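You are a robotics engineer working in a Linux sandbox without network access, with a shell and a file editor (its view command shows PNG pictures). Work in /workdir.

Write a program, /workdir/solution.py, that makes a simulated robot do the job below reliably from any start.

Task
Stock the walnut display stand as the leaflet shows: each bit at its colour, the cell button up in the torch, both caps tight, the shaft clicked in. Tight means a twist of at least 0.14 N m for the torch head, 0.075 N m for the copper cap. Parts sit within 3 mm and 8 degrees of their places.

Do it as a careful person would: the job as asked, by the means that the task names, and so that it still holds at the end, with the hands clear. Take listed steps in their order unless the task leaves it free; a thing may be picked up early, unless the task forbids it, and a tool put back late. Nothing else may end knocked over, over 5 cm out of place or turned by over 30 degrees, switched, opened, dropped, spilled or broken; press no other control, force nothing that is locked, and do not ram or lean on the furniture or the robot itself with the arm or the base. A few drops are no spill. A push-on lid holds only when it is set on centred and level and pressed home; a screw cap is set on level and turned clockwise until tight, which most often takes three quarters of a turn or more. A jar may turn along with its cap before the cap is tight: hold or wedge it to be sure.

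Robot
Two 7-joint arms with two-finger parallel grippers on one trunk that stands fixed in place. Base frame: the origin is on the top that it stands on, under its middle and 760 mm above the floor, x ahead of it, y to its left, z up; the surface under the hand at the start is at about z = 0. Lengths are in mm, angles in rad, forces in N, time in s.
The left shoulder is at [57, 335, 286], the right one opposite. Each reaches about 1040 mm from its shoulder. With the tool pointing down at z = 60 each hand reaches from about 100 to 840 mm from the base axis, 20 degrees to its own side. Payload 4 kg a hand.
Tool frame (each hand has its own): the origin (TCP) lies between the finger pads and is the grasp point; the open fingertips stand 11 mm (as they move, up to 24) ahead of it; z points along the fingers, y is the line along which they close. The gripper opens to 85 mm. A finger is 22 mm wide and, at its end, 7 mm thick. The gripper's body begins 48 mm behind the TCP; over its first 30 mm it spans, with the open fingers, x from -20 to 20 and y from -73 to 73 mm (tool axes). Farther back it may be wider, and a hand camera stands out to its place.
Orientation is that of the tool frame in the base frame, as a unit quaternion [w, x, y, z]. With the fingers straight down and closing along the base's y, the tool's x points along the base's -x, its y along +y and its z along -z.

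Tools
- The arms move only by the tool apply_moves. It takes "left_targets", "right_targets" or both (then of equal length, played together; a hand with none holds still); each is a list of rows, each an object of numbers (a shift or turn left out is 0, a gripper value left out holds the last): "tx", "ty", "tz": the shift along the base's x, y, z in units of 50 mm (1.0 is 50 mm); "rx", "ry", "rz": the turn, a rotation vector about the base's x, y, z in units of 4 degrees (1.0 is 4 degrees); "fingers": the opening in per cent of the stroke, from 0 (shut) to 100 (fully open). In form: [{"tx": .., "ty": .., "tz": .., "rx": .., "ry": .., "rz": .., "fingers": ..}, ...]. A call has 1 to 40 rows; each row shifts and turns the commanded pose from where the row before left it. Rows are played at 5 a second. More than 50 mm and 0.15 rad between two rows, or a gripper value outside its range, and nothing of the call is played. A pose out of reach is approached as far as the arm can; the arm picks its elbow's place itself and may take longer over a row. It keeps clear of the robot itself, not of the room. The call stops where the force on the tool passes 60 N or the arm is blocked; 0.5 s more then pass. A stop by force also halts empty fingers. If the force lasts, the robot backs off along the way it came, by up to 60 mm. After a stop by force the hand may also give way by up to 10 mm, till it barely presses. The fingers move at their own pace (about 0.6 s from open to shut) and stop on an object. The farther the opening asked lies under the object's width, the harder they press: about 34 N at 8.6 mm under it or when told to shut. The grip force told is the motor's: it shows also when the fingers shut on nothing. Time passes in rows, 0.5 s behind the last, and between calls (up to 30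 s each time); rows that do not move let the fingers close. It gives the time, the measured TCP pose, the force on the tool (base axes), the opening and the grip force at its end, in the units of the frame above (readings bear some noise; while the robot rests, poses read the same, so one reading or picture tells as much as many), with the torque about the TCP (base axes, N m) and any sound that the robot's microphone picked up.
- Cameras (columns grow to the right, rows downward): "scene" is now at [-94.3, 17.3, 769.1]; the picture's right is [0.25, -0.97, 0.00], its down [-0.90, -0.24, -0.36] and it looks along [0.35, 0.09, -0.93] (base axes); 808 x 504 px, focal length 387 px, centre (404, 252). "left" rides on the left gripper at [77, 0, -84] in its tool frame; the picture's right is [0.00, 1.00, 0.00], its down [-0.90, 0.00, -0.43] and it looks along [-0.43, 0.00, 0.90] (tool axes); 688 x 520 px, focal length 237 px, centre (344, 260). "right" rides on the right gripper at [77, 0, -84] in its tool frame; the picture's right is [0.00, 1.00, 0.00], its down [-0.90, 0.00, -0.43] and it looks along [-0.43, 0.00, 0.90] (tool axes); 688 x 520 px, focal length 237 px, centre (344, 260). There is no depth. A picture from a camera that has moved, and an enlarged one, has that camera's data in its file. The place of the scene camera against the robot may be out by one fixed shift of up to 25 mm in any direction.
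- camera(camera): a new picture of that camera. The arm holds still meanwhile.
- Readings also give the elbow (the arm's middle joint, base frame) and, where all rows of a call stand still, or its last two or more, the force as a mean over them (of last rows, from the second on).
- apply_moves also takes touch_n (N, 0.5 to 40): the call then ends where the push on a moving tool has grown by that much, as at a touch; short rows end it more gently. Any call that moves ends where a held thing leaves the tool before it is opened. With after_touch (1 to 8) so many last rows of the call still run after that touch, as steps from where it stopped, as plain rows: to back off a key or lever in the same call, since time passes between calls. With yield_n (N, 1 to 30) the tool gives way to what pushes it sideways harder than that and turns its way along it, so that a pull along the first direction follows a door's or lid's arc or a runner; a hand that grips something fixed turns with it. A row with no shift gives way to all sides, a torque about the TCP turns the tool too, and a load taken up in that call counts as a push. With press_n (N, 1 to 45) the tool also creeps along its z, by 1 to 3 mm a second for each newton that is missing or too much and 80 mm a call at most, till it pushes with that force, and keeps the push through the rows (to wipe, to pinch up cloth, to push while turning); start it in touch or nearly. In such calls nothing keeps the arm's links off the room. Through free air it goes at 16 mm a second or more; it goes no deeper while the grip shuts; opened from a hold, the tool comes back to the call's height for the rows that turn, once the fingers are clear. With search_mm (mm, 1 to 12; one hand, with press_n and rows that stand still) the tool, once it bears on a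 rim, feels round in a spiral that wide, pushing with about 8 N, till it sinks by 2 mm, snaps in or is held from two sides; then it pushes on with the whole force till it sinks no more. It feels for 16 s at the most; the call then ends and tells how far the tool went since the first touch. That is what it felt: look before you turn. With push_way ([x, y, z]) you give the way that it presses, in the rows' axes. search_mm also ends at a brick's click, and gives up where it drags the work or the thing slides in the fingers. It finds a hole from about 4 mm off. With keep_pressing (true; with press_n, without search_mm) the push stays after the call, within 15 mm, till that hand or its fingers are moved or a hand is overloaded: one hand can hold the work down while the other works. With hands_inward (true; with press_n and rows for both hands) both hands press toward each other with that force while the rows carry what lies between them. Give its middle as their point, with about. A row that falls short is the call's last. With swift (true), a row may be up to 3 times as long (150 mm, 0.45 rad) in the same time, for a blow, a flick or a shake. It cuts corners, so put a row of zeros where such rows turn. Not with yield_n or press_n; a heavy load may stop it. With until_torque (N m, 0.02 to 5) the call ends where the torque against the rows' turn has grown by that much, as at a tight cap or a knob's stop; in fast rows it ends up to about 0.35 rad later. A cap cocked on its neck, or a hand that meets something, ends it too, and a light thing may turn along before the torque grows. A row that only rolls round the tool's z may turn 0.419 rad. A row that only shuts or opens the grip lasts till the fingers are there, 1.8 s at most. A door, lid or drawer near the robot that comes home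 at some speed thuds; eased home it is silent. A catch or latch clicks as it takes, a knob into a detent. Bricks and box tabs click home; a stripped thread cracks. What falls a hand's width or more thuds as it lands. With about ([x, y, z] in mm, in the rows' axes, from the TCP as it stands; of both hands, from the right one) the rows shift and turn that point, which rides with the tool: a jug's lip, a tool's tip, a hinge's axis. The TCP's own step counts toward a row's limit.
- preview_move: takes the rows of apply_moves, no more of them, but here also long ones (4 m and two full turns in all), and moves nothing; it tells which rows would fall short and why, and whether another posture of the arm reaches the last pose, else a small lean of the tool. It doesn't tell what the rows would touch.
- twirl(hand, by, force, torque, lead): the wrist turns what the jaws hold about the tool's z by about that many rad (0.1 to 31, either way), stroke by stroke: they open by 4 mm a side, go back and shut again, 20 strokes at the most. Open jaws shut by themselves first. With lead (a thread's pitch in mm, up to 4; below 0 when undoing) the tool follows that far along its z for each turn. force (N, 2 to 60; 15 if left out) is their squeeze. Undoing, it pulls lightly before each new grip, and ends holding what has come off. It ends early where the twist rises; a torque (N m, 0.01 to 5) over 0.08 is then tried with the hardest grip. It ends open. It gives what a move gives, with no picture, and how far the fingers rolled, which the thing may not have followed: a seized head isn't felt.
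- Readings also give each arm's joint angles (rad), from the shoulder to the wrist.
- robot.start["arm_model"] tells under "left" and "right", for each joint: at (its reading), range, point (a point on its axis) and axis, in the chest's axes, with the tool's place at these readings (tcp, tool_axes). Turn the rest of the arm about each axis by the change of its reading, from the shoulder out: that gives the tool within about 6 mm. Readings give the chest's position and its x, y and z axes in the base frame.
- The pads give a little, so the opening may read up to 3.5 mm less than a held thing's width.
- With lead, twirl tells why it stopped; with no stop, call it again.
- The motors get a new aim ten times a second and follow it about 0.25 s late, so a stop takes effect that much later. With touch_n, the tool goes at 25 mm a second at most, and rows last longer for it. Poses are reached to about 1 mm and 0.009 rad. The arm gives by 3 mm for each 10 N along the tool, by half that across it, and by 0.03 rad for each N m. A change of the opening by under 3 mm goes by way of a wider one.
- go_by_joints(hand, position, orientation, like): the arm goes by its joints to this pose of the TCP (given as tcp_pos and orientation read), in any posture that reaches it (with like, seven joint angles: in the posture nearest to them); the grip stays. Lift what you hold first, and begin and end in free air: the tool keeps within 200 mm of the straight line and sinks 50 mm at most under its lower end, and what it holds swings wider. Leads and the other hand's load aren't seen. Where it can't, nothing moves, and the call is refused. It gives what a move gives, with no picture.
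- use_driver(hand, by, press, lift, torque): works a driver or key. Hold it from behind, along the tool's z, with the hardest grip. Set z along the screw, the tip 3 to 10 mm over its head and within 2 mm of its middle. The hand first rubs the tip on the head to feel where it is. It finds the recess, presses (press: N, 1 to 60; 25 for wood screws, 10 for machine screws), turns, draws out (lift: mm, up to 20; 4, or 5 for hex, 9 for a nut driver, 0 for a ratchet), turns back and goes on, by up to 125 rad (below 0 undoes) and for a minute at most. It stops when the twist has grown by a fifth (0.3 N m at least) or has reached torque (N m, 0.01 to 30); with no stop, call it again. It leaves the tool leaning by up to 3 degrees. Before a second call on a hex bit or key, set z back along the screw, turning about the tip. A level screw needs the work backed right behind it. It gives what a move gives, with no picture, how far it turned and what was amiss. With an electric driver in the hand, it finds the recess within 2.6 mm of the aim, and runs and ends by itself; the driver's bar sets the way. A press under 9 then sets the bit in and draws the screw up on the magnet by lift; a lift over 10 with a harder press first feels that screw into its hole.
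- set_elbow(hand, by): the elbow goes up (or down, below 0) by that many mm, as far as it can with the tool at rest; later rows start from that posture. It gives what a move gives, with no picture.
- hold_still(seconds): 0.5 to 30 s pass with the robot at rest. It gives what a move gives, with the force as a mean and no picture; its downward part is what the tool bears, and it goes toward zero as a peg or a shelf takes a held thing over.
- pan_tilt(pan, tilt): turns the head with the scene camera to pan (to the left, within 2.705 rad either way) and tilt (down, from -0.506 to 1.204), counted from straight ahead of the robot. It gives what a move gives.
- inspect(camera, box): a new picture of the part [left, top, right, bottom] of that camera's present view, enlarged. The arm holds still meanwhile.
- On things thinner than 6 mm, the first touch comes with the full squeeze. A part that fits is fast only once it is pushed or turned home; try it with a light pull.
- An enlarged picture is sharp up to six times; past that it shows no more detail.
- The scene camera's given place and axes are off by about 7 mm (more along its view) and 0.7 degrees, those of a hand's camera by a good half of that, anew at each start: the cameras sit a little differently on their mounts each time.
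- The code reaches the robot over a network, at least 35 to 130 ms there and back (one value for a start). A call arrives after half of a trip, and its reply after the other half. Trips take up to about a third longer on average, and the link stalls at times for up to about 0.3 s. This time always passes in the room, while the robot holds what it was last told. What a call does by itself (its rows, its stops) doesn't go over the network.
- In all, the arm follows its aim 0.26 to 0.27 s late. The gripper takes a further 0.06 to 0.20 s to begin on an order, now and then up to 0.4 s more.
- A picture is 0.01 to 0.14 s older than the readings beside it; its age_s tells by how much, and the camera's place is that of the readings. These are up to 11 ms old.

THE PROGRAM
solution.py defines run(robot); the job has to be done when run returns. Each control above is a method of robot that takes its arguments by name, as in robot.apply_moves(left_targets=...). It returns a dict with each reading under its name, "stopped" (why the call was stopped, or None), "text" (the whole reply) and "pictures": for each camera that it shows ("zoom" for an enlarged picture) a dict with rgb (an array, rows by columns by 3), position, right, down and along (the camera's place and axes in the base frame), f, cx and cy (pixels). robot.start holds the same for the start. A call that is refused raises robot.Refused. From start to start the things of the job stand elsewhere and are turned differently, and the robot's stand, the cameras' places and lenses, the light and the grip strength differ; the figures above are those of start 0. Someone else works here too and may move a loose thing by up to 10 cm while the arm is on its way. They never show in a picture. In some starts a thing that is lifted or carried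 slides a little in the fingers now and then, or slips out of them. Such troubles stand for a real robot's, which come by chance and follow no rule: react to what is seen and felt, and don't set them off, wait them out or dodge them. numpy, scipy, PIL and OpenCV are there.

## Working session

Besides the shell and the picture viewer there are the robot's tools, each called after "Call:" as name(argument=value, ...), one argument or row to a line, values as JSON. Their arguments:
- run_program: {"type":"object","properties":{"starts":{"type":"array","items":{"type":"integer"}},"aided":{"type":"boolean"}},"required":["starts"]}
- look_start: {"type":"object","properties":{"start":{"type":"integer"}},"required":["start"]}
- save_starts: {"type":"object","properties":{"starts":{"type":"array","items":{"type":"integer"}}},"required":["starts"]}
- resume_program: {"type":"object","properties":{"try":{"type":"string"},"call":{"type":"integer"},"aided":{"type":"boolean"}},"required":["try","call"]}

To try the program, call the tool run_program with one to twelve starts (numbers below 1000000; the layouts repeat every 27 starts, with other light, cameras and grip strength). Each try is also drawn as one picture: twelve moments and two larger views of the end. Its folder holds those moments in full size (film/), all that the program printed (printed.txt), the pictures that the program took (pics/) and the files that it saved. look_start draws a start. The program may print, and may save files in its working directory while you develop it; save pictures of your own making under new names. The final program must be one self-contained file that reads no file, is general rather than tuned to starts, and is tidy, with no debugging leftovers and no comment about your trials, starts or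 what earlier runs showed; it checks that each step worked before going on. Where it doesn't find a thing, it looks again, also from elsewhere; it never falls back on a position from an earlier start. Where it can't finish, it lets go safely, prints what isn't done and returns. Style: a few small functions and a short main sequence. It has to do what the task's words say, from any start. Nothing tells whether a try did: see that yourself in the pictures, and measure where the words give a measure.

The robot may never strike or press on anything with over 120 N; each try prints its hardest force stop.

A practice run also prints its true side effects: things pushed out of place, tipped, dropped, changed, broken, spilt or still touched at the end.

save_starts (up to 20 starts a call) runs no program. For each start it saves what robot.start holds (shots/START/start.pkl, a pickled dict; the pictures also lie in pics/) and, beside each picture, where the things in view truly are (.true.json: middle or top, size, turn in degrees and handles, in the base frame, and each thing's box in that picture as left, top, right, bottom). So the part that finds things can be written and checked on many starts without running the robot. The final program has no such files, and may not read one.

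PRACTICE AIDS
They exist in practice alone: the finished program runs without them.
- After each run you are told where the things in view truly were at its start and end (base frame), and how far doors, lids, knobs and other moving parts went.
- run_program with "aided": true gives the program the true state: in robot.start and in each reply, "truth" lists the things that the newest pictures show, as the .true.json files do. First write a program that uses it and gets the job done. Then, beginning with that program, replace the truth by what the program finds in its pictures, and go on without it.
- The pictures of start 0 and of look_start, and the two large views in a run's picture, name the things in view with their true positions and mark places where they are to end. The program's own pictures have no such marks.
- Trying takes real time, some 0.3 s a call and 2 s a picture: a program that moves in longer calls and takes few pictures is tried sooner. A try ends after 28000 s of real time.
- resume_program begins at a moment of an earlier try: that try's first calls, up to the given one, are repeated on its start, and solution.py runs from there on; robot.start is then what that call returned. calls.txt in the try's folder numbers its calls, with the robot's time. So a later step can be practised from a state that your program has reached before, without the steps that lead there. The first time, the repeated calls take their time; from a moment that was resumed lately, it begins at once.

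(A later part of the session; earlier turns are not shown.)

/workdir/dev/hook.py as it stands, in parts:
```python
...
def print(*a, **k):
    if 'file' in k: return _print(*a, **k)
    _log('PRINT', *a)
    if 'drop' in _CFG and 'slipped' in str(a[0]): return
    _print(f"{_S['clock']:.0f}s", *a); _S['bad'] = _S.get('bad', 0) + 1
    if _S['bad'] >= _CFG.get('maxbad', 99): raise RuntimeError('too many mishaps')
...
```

```bash
cd /workdir; wc -l solution.py; ls dev dev/bak; cp -r dev/src dev/bak/src031; cp solution.py dev/bak/solution031.py; python3 -m py_compile solution.py && echo ok
```

```text
2128 solution.py
dev:
a.py
ba0.py
ba1.py
bak
base0.py
build.sh
cal0.pkl
cal0.py
cands.pkl
cock.sh
ed.py
fitmodel.py
hook.py
lg
lh
main.py
mont.py
rec.py
src
st.py
t1.py
t10.py
t11.py
t12.py
t13.py
t14.py
t15.py
t16.py
t17.py
t18.py
t1b.py
t2.py
t20.py
t21.py
t22.py
t23.py
t24.py
t25.py
t26.py
t27.py
t28.py
t29.py
t3.py
t30.py
t31.py
t32.py
t33.py
t34.py
t35.py
t36.py
t37.py
t4.py
t40.py
t41.py
t42.py
t43.py
t44.py
t45.py
t46.py
t47.py
t48.py
t49.py
t5.py
t50.py
t51.py
t52.py
t53.py
t54.py
t55.py
t56.py
t6.py
t7.py
t8.py
t9.py
tools.py
truth.pkl
x_cap.py
x_cock.py
x_peck.py
x_prev.py
x_reach.py
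x_shove.py

dev/bak:
src017
src019
src020
src022
src023
src024
src025
src026
src028
ok
```

```bash
cd /workdir; python3 -c "
for s in range(189,243): print(s, s%27, end='; ')"; echo
```

```text
189 0; 190 1; 191 2; 192 3; 193 4; 194 5; 195 6; 196 7; 197 8; 198 9; 199 10; 200 11; 201 12; 202 13; 203 14; 204 15; 205 16; 206 17; 207 18; 208 19; 209 20; 210 21; 211 22; 212 23; 213 24; 214 25; 215 26; 216 0; 217 1; 218 2; 219 3; 220 4; 221 5; 222 6; 223 7; 224 8; 225 9; 226 10; 227 11; 228 12; 229 13; 230 14; 231 15; 232 16; 233 17; 234 18; 235 19; 236 20; 237 21; 238 22; 239 23; 240 24; 241 25; 242 26; 
```

Call:
run_program(
  starts=[189,192,195,199,200,205,206,208,209,210,212,213],
)

```text
start 189: the program ran to its end; ended at 805 s after 396 calls; force stops 0; side effects: none; picture: runs/031_start189/film.png
truly, at the start (base frame, mm): walnut display stand middle [248.0, 17.0, 16.0], turned -93.0 degrees; torch barrel middle [329.0, -155.0, 41.0], turned -90.0 degrees; driver handle middle [313.0, 297.0, 44.0], turned -80.0 degrees; copper capsule middle [247.0, -290.0, 26.0], turned 109.0 degrees; pocket pen middle [315.0, -227.0, 65.0], turned -90.0 degrees; mini pry bar middle [335.0, -255.0, 55.0], turned -90.0 degrees; purple cell middle [477.0, -236.0, 33.0], turned 121.0 degrees; bit rail middle [198.0, 244.0, 27.0], turned -80.0 degrees; long red bit middle [238.0, 251.0, 30.0], turned -80.0 degrees; long orange bit middle [283.0, 217.0, 30.0], turned -80.0 degrees; long yellow bit middle [268.0, 299.0, 30.0], turned -80.0 degrees; long green bit middle [231.0, 293.0, 30.0], turned -80.0 degrees; long blue bit middle [275.0, 258.0, 30.0], turned -80.0 degrees; long white bit middle [245.0, 210.0, 30.0], turned -80.0 degrees; brass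 compass middle [217.0, -171.0, 28.0], turned -90.0 degrees; brass token middle [215.0, -242.0, 23.0], turned -90.0 degrees
truly, at the end (base frame, mm): walnut display stand middle [248.0, 17.0, 16.0], turned -93.0 degrees; torch barrel middle [281.0, 118.0, 46.0], turned -95.0 degrees; driver handle middle [278.0, 66.0, 49.0], turned -153.0 degrees; copper capsule middle [276.0, 16.0, 36.0], turned 83.0 degrees; pocket pen middle [274.0, -32.0, 70.0], turned -63.0 degrees; mini pry bar middle [271.0, -84.0, 60.0], turned -93.0 degrees; bit rail middle [224.0, 73.0, 34.0], turned -93.0 degrees; long red bit middle [230.0, 125.0, 54.0], turned -78.0 degrees; long orange bit middle [229.0, 104.0, 54.0], turned 117.0 degrees; long yellow bit middle [227.0, 83.0, 54.0], turned -108.0 degrees; long green bit middle [227.0, 62.0, 54.0], turned -152.0 degrees; long blue bit middle [225.0, 41.0, 54.0], turned 147.0 degrees; long white bit middle [225.0, 20.0, 54.0], turned -153.0 degrees; brass compass middle [219.0, -30.0, 35.0], turned -93.0 degrees; brass token middle [215.0, -86.0, 40.0], turned -93.0 degrees; torch head middle [281.0, 118.0, 89.0], turned -98.0 degrees
The stand is stocked.

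start 192: the program ran to its end; ended at 984 s after 478 calls; force stops 0; side effects: none; picture: runs/031_start192/film.png
truly, at the start (base frame, mm): walnut display stand middle [186.0, -81.0, 16.0], turned -95.0 degrees; torch barrel middle [307.0, -58.0, 36.0], turned -167.0 degrees; driver handle middle [372.0, 197.0, 11.0], turned 51.0 degrees; copper capsule middle [185.0, -390.0, 26.0], turned -118.0 degrees; pocket pen middle [315.0, -327.0, 65.0], turned -90.0 degrees; mini pry bar middle [335.0, -355.0, 55.0], turned -90.0 degrees; purple cell middle [408.0, -303.0, 33.0], turned -98.0 degrees; bit rail middle [197.0, 145.0, 27.0], turned -82.0 degrees; long red bit middle [237.0, 150.0, 30.0], turned -82.0 degrees; long orange bit middle [280.0, 114.0, 30.0], turned -82.0 degrees; long yellow bit middle [269.0, 197.0, 30.0], turned -82.0 degrees; long green bit middle [232.0, 192.0, 30.0], turned -82.0 degrees; long blue bit middle [275.0, 155.0, 30.0], turned -82.0 degrees; long white bit middle [243.0, 109.0, 30.0], turned -82.0 degrees; brass compass middle [217.0, -271.0, 28.0], turned -90.0 degrees; brass token middle [215.0, -342.0, 23.0], turned -90.0 degrees
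truly, at the end (base frame, mm): walnut display stand middle [186.0, -81.0, 16.0], turned -95.0 degrees; torch barrel middle [223.0, 18.0, 46.0], turned -156.0 degrees; driver handle middle [218.0, -33.0, 49.0], turned -94.0 degrees; copper capsule middle [214.0, -83.0, 36.0], turned -162.0 degrees; pocket pen middle [206.0, -132.0, 70.0], turned -18.0 degrees; mini pry bar middle [205.0, -182.0, 60.0], turned -95.0 degrees; purple cell middle [222.0, 19.0, 48.0], turned -44.0 degrees; bit rail middle [164.0, -24.0, 34.0], turned -95.0 degrees; long red bit middle [171.0, 29.0, 54.0], turned -81.0 degrees; long orange bit middle [169.0, 7.0, 54.0], turned -126.0 degrees; long yellow bit middle [168.0, -14.0, 54.0], turned -110.0 degrees; long green bit middle [166.0, -35.0, 54.0], turned -155.0 degrees; long blue bit middle [164.0, -55.0, 54.0], turned -95.0 degrees; long white bit middle [162.0, -76.0, 54.0], turned -95.0 degrees; brass compass middle [155.0, -126.0, 35.0], turned -95.0 degrees; brass token middle [149.0, -182.0, 40.0], turned -95.0 degrees
compass: the compass slipped out of the fingers
The stand is stocked.

start 195: the program ran to its end; ended at 930 s after 442 calls; force stops 0; side effects: none; picture: runs/031_start195/film.png
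truly, at the start (base frame, mm): walnut display stand middle [260.0, 78.0, 16.0], turned -99.0 degrees; torch barrel middle [400.0, -178.0, 36.0], turned -88.0 degrees; driver handle middle [498.0, 349.0, 39.0], turned -54.0 degrees; copper capsule middle [156.0, -191.0, 9.0], turned -114.0 degrees; pocket pen middle [315.0, -177.0, 65.0], turned -90.0 degrees; mini pry bar middle [335.0, -205.0, 55.0], turned -89.0 degrees; purple cell middle [433.0, -137.0, 33.0], turned 6.0 degrees; bit rail middle [188.0, 307.0, 27.0], turned -89.0 degrees; long red bit middle [229.0, 307.0, 30.0], turned -89.0 degrees; long orange bit middle [268.0, 266.0, 30.0], turned -89.0 degrees; long yellow bit middle [266.0, 350.0, 30.0], turned -89.0 degrees; long green bit middle [228.0, 349.0, 30.0], turned -89.0 degrees; long blue bit middle [267.0, 308.0, 30.0], turned -89.0 degrees; long white bit middle [230.0, 265.0, 30.0], turned -89.0 degrees; brass compass middle [217.0, -121.0, 28.0], turned -90.0 degrees; brass token middle [215.0, -191.0, 23.0], turned -90.0 degrees
truly, at the end (base frame, mm): walnut display stand middle [260.0, 78.0, 16.0], turned -99.0 degrees; torch barrel middle [304.0, 175.0, 46.0], turned -43.0 degrees; driver handle middle [295.0, 123.0, 49.0], turned 141.0 degrees; pocket pen middle [280.0, 26.0, 70.0], turned -69.0 degrees; mini pry bar middle [271.0, -25.0, 60.0], turned -99.0 degrees; purple cell middle [304.0, 175.0, 48.0], turned 19.0 degrees; long red bit middle [252.0, 189.0, 54.0], turned -85.0 degrees; long orange bit middle [249.0, 168.0, 54.0], turned 111.0 degrees; long yellow bit middle [246.0, 147.0, 54.0], turned 126.0 degrees; long green bit middle [242.0, 126.0, 54.0], turned -159.0 degrees; long blue bit middle [239.0, 105.0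, 54.0], turned 141.0 degrees; long white bit middle [235.0, 85.0, 54.0], turned -159.0 degrees; brass compass middle [225.0, 36.0, 35.0], turned -99.0 degrees; brass token middle [217.0, -20.0, 40.0], turned -99.0 degrees; torch head middle [304.0, 175.0, 89.0], turned -119.0 degrees; extension shaft middle [295.0, 123.0, 104.0], turned -100.0 degrees
copper capsule: the left hand cannot get there
The stand is stocked.

start 199: the program ran to its end; ended at 896 s after 443 calls; force stops 0; side effects: none; picture: runs/031_start199/film.png
truly, at the start (base frame, mm): walnut display stand middle [237.0, 39.0, 16.0], turned -82.0 degrees; torch barrel middle [348.0, -94.0, 36.0], turned 108.0 degrees; driver handle middle [440.0, 309.0, 39.0], turned 18.0 degrees; copper capsule middle [294.0, -288.0, 26.0], turned -146.0 degrees; pocket pen middle [315.0, -227.0, 65.0], turned -90.0 degrees; mini pry bar middle [335.0, -255.0, 55.0], turned -90.0 degrees; purple cell middle [331.0, -195.0, 38.0], turned -90.0 degrees; bit rail middle [210.0, 275.0, 27.0], turned -90.0 degrees; long red bit middle [251.0, 275.0, 30.0], turned -90.0 degrees; long orange bit middle [289.0, 233.0, 30.0], turned -90.0 degrees; long yellow bit middle [289.0, 317.0, 30.0], turned -90.0 degrees; long green bit middle [251.0, 317.0, 30.0], turned -90.0 degrees; long blue bit middle [289.0, 275.0, 30.0], turned -90.0 degrees; long white bit middle [251.0, 233.0, 30.0], turned -90.0 degrees; brass compass middle [217.0, -171.0, 28.0], turned -90.0 degrees; brass token middle [215.0, -242.0, 23.0], turned -90.0 degrees
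truly, at the end (base frame, mm): walnut display stand middle [237.0, 39.0, 16.0], turned -82.0 degrees; torch barrel middle [250.0, 144.0, 46.0], turned -85.0 degrees; driver handle middle [257.0, 92.0, 49.0], turned -142.0 degrees; copper capsule middle [265.0, 42.0, 36.0], turned -87.0 degrees; pocket pen middle [272.0, -5.0, 70.0], turned -49.0 degrees; mini pry bar middle [279.0, -57.0, 60.0], turned -82.0 degrees; purple cell middle [250.0, 143.0, 48.0], turned 159.0 degrees; bit rail middle [202.0, 89.0, 34.0], turned -82.0 degrees; long red bit middle [196.0, 141.0, 54.0], turned 129.0 degrees; long orange bit middle [200.0, 121.0, 54.0], turned -111.0 degrees; long yellow bit middle [203.0, 99.0, 54.0], turned 143.0 degrees; long green bit middle [206.0, 78.0, 54.0], turned -157.0 degrees; long blue bit middle [209.0, 58.0, 54.0], turned 158.0 degrees; long white bit middle [211.0, 37.0, 54.0], turned -142.0 degrees; brass compass middle [217.0, -12.0, 35.0], turned -83.0 degrees; brass token middle [225.0, -68.0, 40.0], turned -82.0 degrees
compass: the compass slipped out of the fingers
The stand is stocked.

start 200: the program ran to its end; ended at 1022 s after 484 calls; force stops 0; side effects: none; picture: runs/031_start200/film.png
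truly, at the start (base frame, mm): walnut display stand middle [184.0, -23.0, 16.0], turned -101.0 degrees; torch barrel middle [327.0, -247.0, 36.0], turned 30.0 degrees; driver handle middle [416.0, 255.0, 39.0], turned 26.0 degrees; copper capsule middle [219.0, -301.0, 31.0], turned -90.0 degrees; pocket pen middle [265.0, -277.0, 65.0], turned -90.0 degrees; mini pry bar middle [285.0, -305.0, 55.0], turned -90.0 degrees; purple cell middle [373.0, -285.0, 33.0], turned 104.0 degrees; bit rail middle [142.0, 224.0, 27.0], turned -87.0 degrees; long red bit middle [183.0, 227.0, 30.0], turned -87.0 degrees; long orange bit middle [223.0, 187.0, 30.0], turned -87.0 degrees; long yellow bit middle [219.0, 270.0, 30.0], turned -87.0 degrees; long green bit middle [181.0, 268.0, 30.0], turned -87.0 degrees; long blue bit middle [221.0, 228.0, 30.0], turned -87.0 degrees; long white bit middle [185.0, 185.0, 30.0], turned -87.0 degrees; brass compass middle [167.0, -221.0, 28.0], turned -90.0 degrees; torch head middle [223.0, -209.0, 34.0], turned -90.0 degrees
truly, at the end (base frame, mm): walnut display stand middle [184.0, -23.0, 16.0], turned -101.0 degrees; torch barrel middle [230.0, 72.0, 46.0], turned 15.0 degrees; driver handle middle [221.0, 21.0, 49.0], turned -161.0 degrees; copper capsule middle [211.0, -28.0, 36.0], turned 134.0 degrees; pocket pen middle [202.0, -75.0, 70.0], turned -41.0 degrees; mini pry bar middle [192.0, -126.0, 60.0], turned -101.0 degrees; purple cell middle [230.0, 72.0, 48.0], turned 166.0 degrees; bit rail middle [168.0, 35.0, 34.0], turned -101.0 degrees; long red bit middle [180.0, 86.0, 54.0], turned -115.0 degrees; long orange bit middle [176.0, 65.0, 54.0], turned -71.0 degrees; long yellow bit middle [173.0, 44.0, 54.0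], turned -71.0 degrees; long green bit middle [168.0, 24.0, 54.0], turned -161.0 degrees; long blue bit middle [165.0, 3.0, 54.0], turned 139.0 degrees; long white bit middle [161.0, -18.0, 54.0], turned -161.0 degrees; brass compass middle [148.0, -65.0, 35.0], turned -101.0 degrees; brass token middle [138.0, -118.0, 40.0], turned -101.0 degrees
copper cap: the copper cap was missed by the fingers
Not seen so far: copper cap
The stand is stocked.

start 205: the program ran to its end; ended at 832 s after 396 calls; force stops 0; side effects: none; picture: runs/031_start205/film.png
truly, at the start (base frame, mm): walnut display stand middle [231.0, 24.0, 16.0], turned -92.0 degrees; torch barrel middle [279.0, -155.0, 41.0], turned -90.0 degrees; driver handle middle [408.0, 295.0, 39.0], turned -13.0 degrees; copper capsule middle [131.0, -364.0, 26.0], turned -55.0 degrees; pocket pen middle [265.0, -227.0, 65.0], turned -90.0 degrees; mini pry bar middle [285.0, -255.0, 55.0], turned -90.0 degrees; purple cell middle [443.0, -214.0, 33.0], turned 72.0 degrees; bit rail middle [160.0, 261.0, 27.0], turned -90.0 degrees; long orange bit middle [239.0, 219.0, 30.0], turned -90.0 degrees; long yellow bit middle [239.0, 303.0, 30.0], turned -90.0 degrees; long green bit middle [201.0, 303.0, 30.0], turned -90.0 degrees; long blue bit middle [239.0, 261.0, 30.0], turned -90.0 degrees; brass compass middle [167.0, -171.0, 28.0], turned -90.0 degrees; brass token middle [165.0, -242.0, 23.0], turned -90.0 degrees; torch head middle [223.0, -159.0, 34.0], turned -90.0 degrees; extension shaft middle [283.0, 231.0, 36.0], turned -90.0 degrees
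truly, at the end (base frame, mm): walnut display stand middle [231.0, 24.0, 16.0], turned -92.0 degrees; torch barrel middle [263.0, 124.0, 46.0], turned -95.0 degrees; driver handle middle [260.0, 73.0, 49.0], turned 88.0 degrees; pocket pen middle [257.0, -25.0, 70.0], turned -92.0 degrees; mini pry bar middle [255.0, -78.0, 60.0], turned -92.0 degrees; long orange bit middle [210.0, 110.0, 54.0], turned 117.0 degrees; long yellow bit middle [209.0, 89.0, 54.0], turned 133.0 degrees; long blue bit middle [208.0, 47.0, 54.0], turned 148.0 degrees; brass compass middle [202.0, -23.0, 35.0], turned -92.0 degrees; brass token middle [200.0, -79.0, 40.0], turned -92.0 degrees; torch head middle [263.0, 124.0, 89.0], turned -95.0 degrees; extension shaft middle [260.0, 73.0, 104.0], turned -93.0 degrees; tin lid middle [420.0, -550.0, 57.0], turned -90.0 degrees; steel parts dish middle [310.0, 455.0, 21.0], turned -90.0 degrees; screw test block middle [230.0, -550.0, 10.0], turned -84.0 degrees; lever-lid tin middle [420.0, -550.0, 29.0], turned -90.0 degrees
The stand is stocked.

start 206: the program ran to its end; ended at 1019 s after 480 calls; force stops 0; side effects: none; picture: runs/031_start206/film.png
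truly, at the start (base frame, mm): walnut display stand middle [227.0, 69.0, 16.0], turned -85.0 degrees; torch barrel middle [279.0, -105.0, 41.0], turned -90.0 degrees; driver handle middle [398.0, 360.0, 39.0], turned 100.0 degrees; copper capsule middle [374.0, -214.0, 26.0], turned -153.0 degrees; pocket pen middle [265.0, -177.0, 65.0], turned -90.0 degrees; mini pry bar middle [285.0, -205.0, 55.0], turned -90.0 degrees; purple cell middle [281.0, -145.0, 38.0], turned -90.0 degrees; bit rail middle [165.0, 334.0, 27.0], turned -91.0 degrees; long red bit middle [206.0, 333.0, 30.0], turned -91.0 degrees; long orange bit middle [243.0, 291.0, 30.0], turned -91.0 degrees; long yellow bit middle [244.0, 375.0, 30.0], turned -91.0 degrees; long green bit middle [206.0, 375.0, 30.0], turned -91.0 degrees; long blue bit middle [244.0, 333.0, 30.0], turned -91.0 degrees; long white bit middle [205.0, 291.0, 30.0], turned -91.0 degrees; brass compass middle [167.0, -121.0, 28.0], turned -90.0 degrees; brass token middle [165.0, -192.0, 23.0], turned -90.0 degrees
truly, at the end (base frame, mm): walnut display stand middle [227.0, 69.0, 16.0], turned -85.0 degrees; driver handle middle [250.0, 121.0, 49.0], turned -86.0 degrees; pocket pen middle [259.0, 24.0, 70.0], turned -82.0 degrees; mini pry bar middle [263.0, -29.0, 60.0], turned -85.0 degrees; brass compass middle [204.0, 19.0, 35.0], turned -85.0 degrees; brass token middle [209.0, -36.0, 40.0], turned -85.0 degrees; torch head middle [247.0, 173.0, 89.0], turned -103.0 degrees; copper cap middle [218.0, -157.0, 28.0], turned -90.0 degrees; tin lid middle [420.0, -500.0, 57.0], turned -90.0 degrees; steel parts dish middle [310.0, 505.0, 21.0], turned -90.0 degrees; crown cap middle [550.0, -630.0, 164.0],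 turned -105.0 degrees; screw test block middle [230.0, -500.0, 10.0], turned -84.0 degrees; marker pen middle [290.0, -600.0, 9.0], turned 2.0 degrees; lever-lid tin middle [420.0, -500.0, 29.0], turned -90.0 degrees; vernier calliper middle [169.0, 552.0, 3.0], turned -90.0 degrees; pencil middle [280.0, -635.0, 4.0], turned -4.0 degrees
copper capsule: the copper capsule slipped out of the fingers
Not seen so far: copper capsule
Not seen so far: copper capsule
Not seen so far: copper capsule
bit rail: the left hand cannot get there
Not done: copper capsule, copper cap

start 208: the program ran to its end; ended at 926 s after 452 calls; force stops 0; side effects: none; picture: runs/031_start208/film.png
truly, at the start (base frame, mm): walnut display stand middle [213.0, -57.0, 16.0], turned -82.0 degrees; torch barrel middle [272.0, -255.0, 41.0], turned -89.0 degrees; driver handle middle [324.0, 204.0, 39.0], turned 128.0 degrees; copper capsule middle [426.0, -352.0, 26.0], turned 145.0 degrees; pocket pen middle [259.0, -327.0, 65.0], turned -89.0 degrees; mini pry bar middle [280.0, -355.0, 55.0], turned -89.0 degrees; purple cell middle [275.0, -295.0, 38.0], turned -89.0 degrees; bit rail middle [150.0, 170.0, 27.0], turned -90.0 degrees; long red bit middle [191.0, 171.0, 30.0], turned -90.0 degrees; long orange bit middle [230.0, 129.0, 30.0], turned -90.0 degrees; long yellow bit middle [229.0, 213.0, 30.0], turned -90.0 degrees; long green bit middle [191.0, 213.0, 30.0], turned -90.0 degrees; long blue bit middle [229.0, 171.0, 30.0], turned -90.0 degrees; long white bit middle [192.0, 129.0, 30.0], turned -90.0 degrees; brass compass middle [160.0, -273.0, 28.0], turned -89.0 degrees; brass token middle [159.0, -343.0, 23.0], turned -89.0 degrees
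truly, at the end (base frame, mm): walnut display stand middle [213.0, -57.0, 16.0], turned -82.0 degrees; torch barrel middle [226.0, 48.0, 46.0], turned -84.0 degrees; driver handle middle [233.0, -4.0, 49.0], turned 158.0 degrees; copper capsule middle [241.0, -53.0, 36.0], turned 93.0 degrees; pocket pen middle [248.0, -101.0, 70.0], turned -37.0 degrees; mini pry bar middle [255.0, -152.0, 60.0], turned -82.0 degrees; purple cell middle [226.0, 48.0, 48.0], turned -60.0 degrees; bit rail middle [179.0, -7.0, 34.0], turned -82.0 degrees; long red bit middle [175.0, 45.0, 54.0], turned -68.0 degrees; long orange bit middle [177.0, 25.0, 54.0], turned 128.0 degrees; long yellow bit middle [180.0, 4.0, 54.0], turned -111.0 degrees; long green bit middle [183.0, -16.0, 54.0], turned -142.0 degrees; long blue bit middle [186.0, -38.0, 54.0], turned -127.0 degrees; long white bit middle [189.0, -58.0, 54.0], turned -82.0 degrees; brass compass middle [194.0, -108.0, 35.0], turned -82.0 degrees; brass token middle [200.0, -164.0, 40.0], turned -83.0 degrees
torch head: the torch head was missed by the fingers
The stand is stocked.

start 209: the program ran to its end; ended at 960 s after 439 calls; force stops 0; side effects: none; picture: runs/031_start209/film.png
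truly, at the start (base frame, mm): walnut display stand middle [194.0, 151.0, 16.0], turned -92.0 degrees; torch barrel middle [279.0, -55.0, 41.0], turned -90.0 degrees; driver handle middle [283.0, 407.0, 44.0], turned -90.0 degrees; copper capsule middle [135.0, -231.0, 26.0], turned -170.0 degrees; pocket pen middle [265.0, -127.0, 65.0], turned -90.0 degrees; mini pry bar middle [285.0, -155.0, 55.0], turned -90.0 degrees; purple cell middle [388.0, -109.0, 33.0], turned 11.0 degrees; bit rail middle [160.0, 375.0, 27.0], turned -90.0 degrees; long red bit middle [201.0, 375.0, 30.0], turned -90.0 degrees; long orange bit middle [239.0, 333.0, 30.0], turned -90.0 degrees; long yellow bit middle [239.0, 417.0, 30.0], turned -90.0 degrees; long green bit middle [201.0, 417.0, 30.0], turned -90.0 degrees; long blue bit middle [239.0, 375.0, 30.0], turned -90.0 degrees; long white bit middle [201.0, 333.0, 30.0], turned -90.0 degrees; brass compass middle [167.0, -71.0, 28.0], turned -90.0 degrees; brass token middle [165.0, -142.0, 23.0], turned -90.0 degrees
truly, at the end (base frame, mm): walnut display stand middle [194.0, 151.0, 16.0], turned -92.0 degrees; torch barrel middle [226.0, 252.0, 46.0], turned -95.0 degrees; driver handle middle [224.0, 200.0, 49.0], turned -152.0 degrees; copper capsule middle [222.0, 150.0, 36.0], turned 143.0 degrees; pocket pen middle [220.0, 102.0, 70.0], turned -77.0 degrees; mini pry bar middle [217.0, 51.0, 60.0], turned -92.0 degrees; bit rail middle [169.0, 206.0, 34.0], turned -93.0 degrees; long red bit middle [174.0, 258.0, 54.0], turned -3.0 degrees; long orange bit middle [173.0, 237.0, 54.0], turned 132.0 degrees; long yellow bit middle [172.0, 216.0, 54.0], turned 132.0 degrees; long green bit middle [171.0, 196.0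, 54.0], turned -153.0 degrees; long blue bit middle [170.0, 174.0, 54.0], turned 147.0 degrees; long white bit middle [169.0, 153.0, 54.0], turned 177.0 degrees; brass compass middle [165.0, 104.0, 35.0], turned -93.0 degrees; brass token middle [163.0, 49.0, 40.0], turned -92.0 degrees; torch head middle [226.0, 252.0, 89.0], turned -140.0 degrees
The stand is stocked.

start 210: the program ran to its end; ended at 1111 s after 501 calls; force stops 0; side effects: none; picture: runs/031_start210/film.png
truly, at the start (base frame, mm): walnut display stand middle [183.0, 34.0, 16.0], turned -69.0 degrees; torch barrel middle [279.0, -155.0, 41.0], turned -90.0 degrees; driver handle middle [324.0, 310.0, 39.0], turned -104.0 degrees; copper capsule middle [103.0, -270.0, 9.0], turned 100.0 degrees; pocket pen middle [265.0, -227.0, 65.0], turned -90.0 degrees; mini pry bar middle [285.0, -255.0, 55.0], turned -90.0 degrees; purple cell middle [452.0, -195.0, 33.0], turned 86.0 degrees; bit rail middle [150.0, 283.0, 27.0], turned -91.0 degrees; long orange bit middle [229.0, 240.0, 30.0], turned -91.0 degrees; brass compass middle [167.0, -171.0, 28.0], turned -90.0 degrees; torch head middle [223.0, -159.0, 34.0], turned -90.0 degrees; extension shaft middle [273.0, 251.0, 36.0], turned -91.0 degrees; copper cap middle [219.0, -207.0, 28.0], turned -90.0 degrees; threadlocker cap middle [535.0, -280.0, 67.0], turned -80.0 degrees; display leaflet middle [425.0, 50.0, 133.0], turned -90.0 degrees; threadlocker stick middle [535.0, -280.0, 34.0], turned -80.0 degrees
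truly, at the end (base frame, mm): walnut display stand middle [183.0, 34.0, 16.0], turned -69.0 degrees; torch barrel middle [173.0, 139.0, 46.0], turned -71.0 degrees; driver handle middle [191.0, 91.0, 49.0], turned 171.0 degrees; copper capsule middle [210.0, 44.0, 36.0], turned 46.0 degrees; pocket pen middle [227.0, -1.0, 70.0], turned 97.0 degrees; mini pry bar middle [245.0, -50.0, 60.0], turned -69.0 degrees; bit rail middle [140.0, 74.0, 34.0], turned -69.0 degrees; brass compass middle [175.0, -20.0, 35.0], turned -69.0 degrees; brass token middle [195.0, -71.0, 40.0], turned -69.0 degrees; torch head middle [173.0, 139.0, 89.0], turned -86.0 degrees; extension shaft middle [191.0, 91.0, 104.0], turned -130.0 degrees; copper cap middle [210.0, 44.0, 63.0], turned -107.0 degrees; tin lid middle [420.0, -550.0, 57.0], turned -90.0 degrees; steel parts dish middle [310.0, 455.0, 21.0], turned -90.0 degrees; screw test block middle [230.0, -550.0, 10.0], turned -84.0 degrees; lever-lid tin middle [420.0, -550.0, 29.0], turned -90.0 degrees
truly, parts that move: calliper slide slides from 0 (shut) to 100 (open) mm: -0 at the start, -0 to -0 on the way, -0 at the end
pen: the pen slipped out of the fingers
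bit rail: the bit rail slipped out of the fingers
The stand is stocked.

start 212: the program ran to its end; ended at 834 s after 409 calls; force stops 0; side effects: none; picture: runs/031_start212/film.png
truly, at the start (base frame, mm): walnut display stand middle [190.0, -13.0, 16.0], turned 68.0 degrees; torch barrel middle [329.0, -205.0, 41.0], turned -90.0 degrees; driver handle middle [333.0, 257.0, 44.0], turned -90.0 degrees; copper capsule middle [269.0, -301.0, 31.0], turned -90.0 degrees; pocket pen middle [315.0, -277.0, 65.0], turned -90.0 degrees; mini pry bar middle [335.0, -305.0, 55.0], turned -90.0 degrees; purple cell middle [368.0, -236.0, 33.0], turned 95.0 degrees; bit rail middle [210.0, 225.0, 27.0], turned -90.0 degrees; long red bit middle [251.0, 225.0, 30.0], turned -90.0 degrees; long orange bit middle [289.0, 183.0, 30.0], turned -90.0 degrees; long yellow bit middle [289.0, 267.0, 30.0], turned -90.0 degrees; long green bit middle [251.0, 267.0, 30.0], turned -90.0 degrees; long blue bit middle [289.0, 225.0, 30.0], turned -90.0 degrees; long white bit middle [251.0, 183.0, 30.0], turned -90.0 degrees; brass compass middle [217.0, -221.0, 28.0], turned -90.0 degrees; brass token middle [215.0, -292.0, 23.0], turned -90.0 degrees
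truly, at the end (base frame, mm): walnut display stand middle [190.0, -13.0, 16.0], turned 68.0 degrees; torch barrel middle [126.0, -97.0, 46.0], turned -54.0 degrees; driver handle middle [145.0, -50.0, 49.0], turned 8.0 degrees; copper capsule middle [164.0, -3.0, 36.0], turned -56.0 degrees; pocket pen middle [183.0, 42.0, 70.0], turned -37.0 degrees; mini pry bar middle [200.0, 90.0, 60.0], turned 68.0 degrees; purple cell middle [126.0, -97.0, 48.0], turned 142.0 degrees; bit rail middle [195.0, -74.0, 34.0], turned 68.0 degrees; long red bit middle [173.0, -122.0, 54.0], turned -112.0 degrees; long orange bit middle [181.0, -102.0, 54.0], turned 38.0 degrees; long yellow bit middle [189.0, -82.0, 54.0], turned -83.0 degrees; long green bit middle [197.0, -63.0, 54.0], turned -7.0 degrees; long blue bit middle [205.0, -43.0, 54.0], turned -67.0 degrees; long white bit middle [212.0, -24.0, 54.0], turned -112.0 degrees; brass compass middle [233.0, 20.0, 35.0], turned 68.0 degrees; brass token middle [254.0, 73.0, 40.0], turned 68.0 degrees
The stand is stocked.

start 213: the program ran to its end; ended at 1078 s after 479 calls; force stops 0; side effects: none; picture: runs/031_start213/film.png
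truly, at the start (base frame, mm): walnut display stand middle [158.0, 90.0, 16.0], turned 73.0 degrees; torch barrel middle [284.0, 15.0, 36.0], turned -66.0 degrees; driver handle middle [440.0, 373.0, 39.0], turned -177.0 degrees; copper capsule middle [219.0, -201.0, 31.0], turned -90.0 degrees; pocket pen middle [265.0, -177.0, 65.0], turned -90.0 degrees; mini pry bar middle [285.0, -205.0, 55.0], turned -90.0 degrees; purple cell middle [359.0, -157.0, 33.0], turned 81.0 degrees; bit rail middle [160.0, 325.0, 27.0], turned -90.0 degrees; long red bit middle [201.0, 325.0, 30.0], turned -90.0 degrees; long orange bit middle [239.0, 283.0, 30.0], turned -90.0 degrees; long yellow bit middle [239.0, 367.0, 30.0], turned -90.0 degrees; long green bit middle [201.0, 367.0, 30.0], turned -90.0 degrees; long blue bit middle [239.0, 325.0, 30.0], turned -90.0 degrees; long white bit middle [201.0, 283.0, 30.0], turned -90.0 degrees; brass compass middle [167.0, -121.0, 28.0], turned -90.0 degrees; brass token middle [165.0, -192.0, 23.0], turned -90.0 degrees
truly, at the end (base frame, mm): walnut display stand middle [158.0, 90.0, 16.0], turned 73.0 degrees; torch barrel middle [101.0, 1.0, 46.0], turned 129.0 degrees; driver handle middle [116.0, 50.0, 49.0], turned -47.0 degrees; pocket pen middle [146.0, 145.0, 70.0], turned -107.0 degrees; mini pry bar middle [162.0, 193.0, 60.0], turned 73.0 degrees; bit rail middle [168.0, 31.0, 34.0], turned 73.0 degrees; long yellow bit middle [163.0, 22.0, 54.0], turned 43.0 degrees; brass compass middle [198.0, 127.0, 35.0], turned 73.0 degrees; brass token middle [215.0, 181.0, 40.0], turned 73.0 degrees; torch head middle [101.0, 1.0, 89.0], turned -81.0 degrees; extension shaft middle [116.0, 50.0, 104.0], turned -106.0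 degrees; copper cap middle [131.0, 98.0, 63.0], turned -97.0 degrees; tin lid middle [420.0, -500.0, 57.0], turned -90.0 degrees; steel parts dish middle [310.0, 505.0, 21.0], turned -90.0 degrees; screw test block middle [230.0, -500.0, 10.0], turned -84.0 degrees; crown cap middle [550.0, -630.0, 164.0], turned -105.0 degrees
copper capsule: the copper capsule is not where it was
Not seen so far: copper capsule
The stand is stocked.
```

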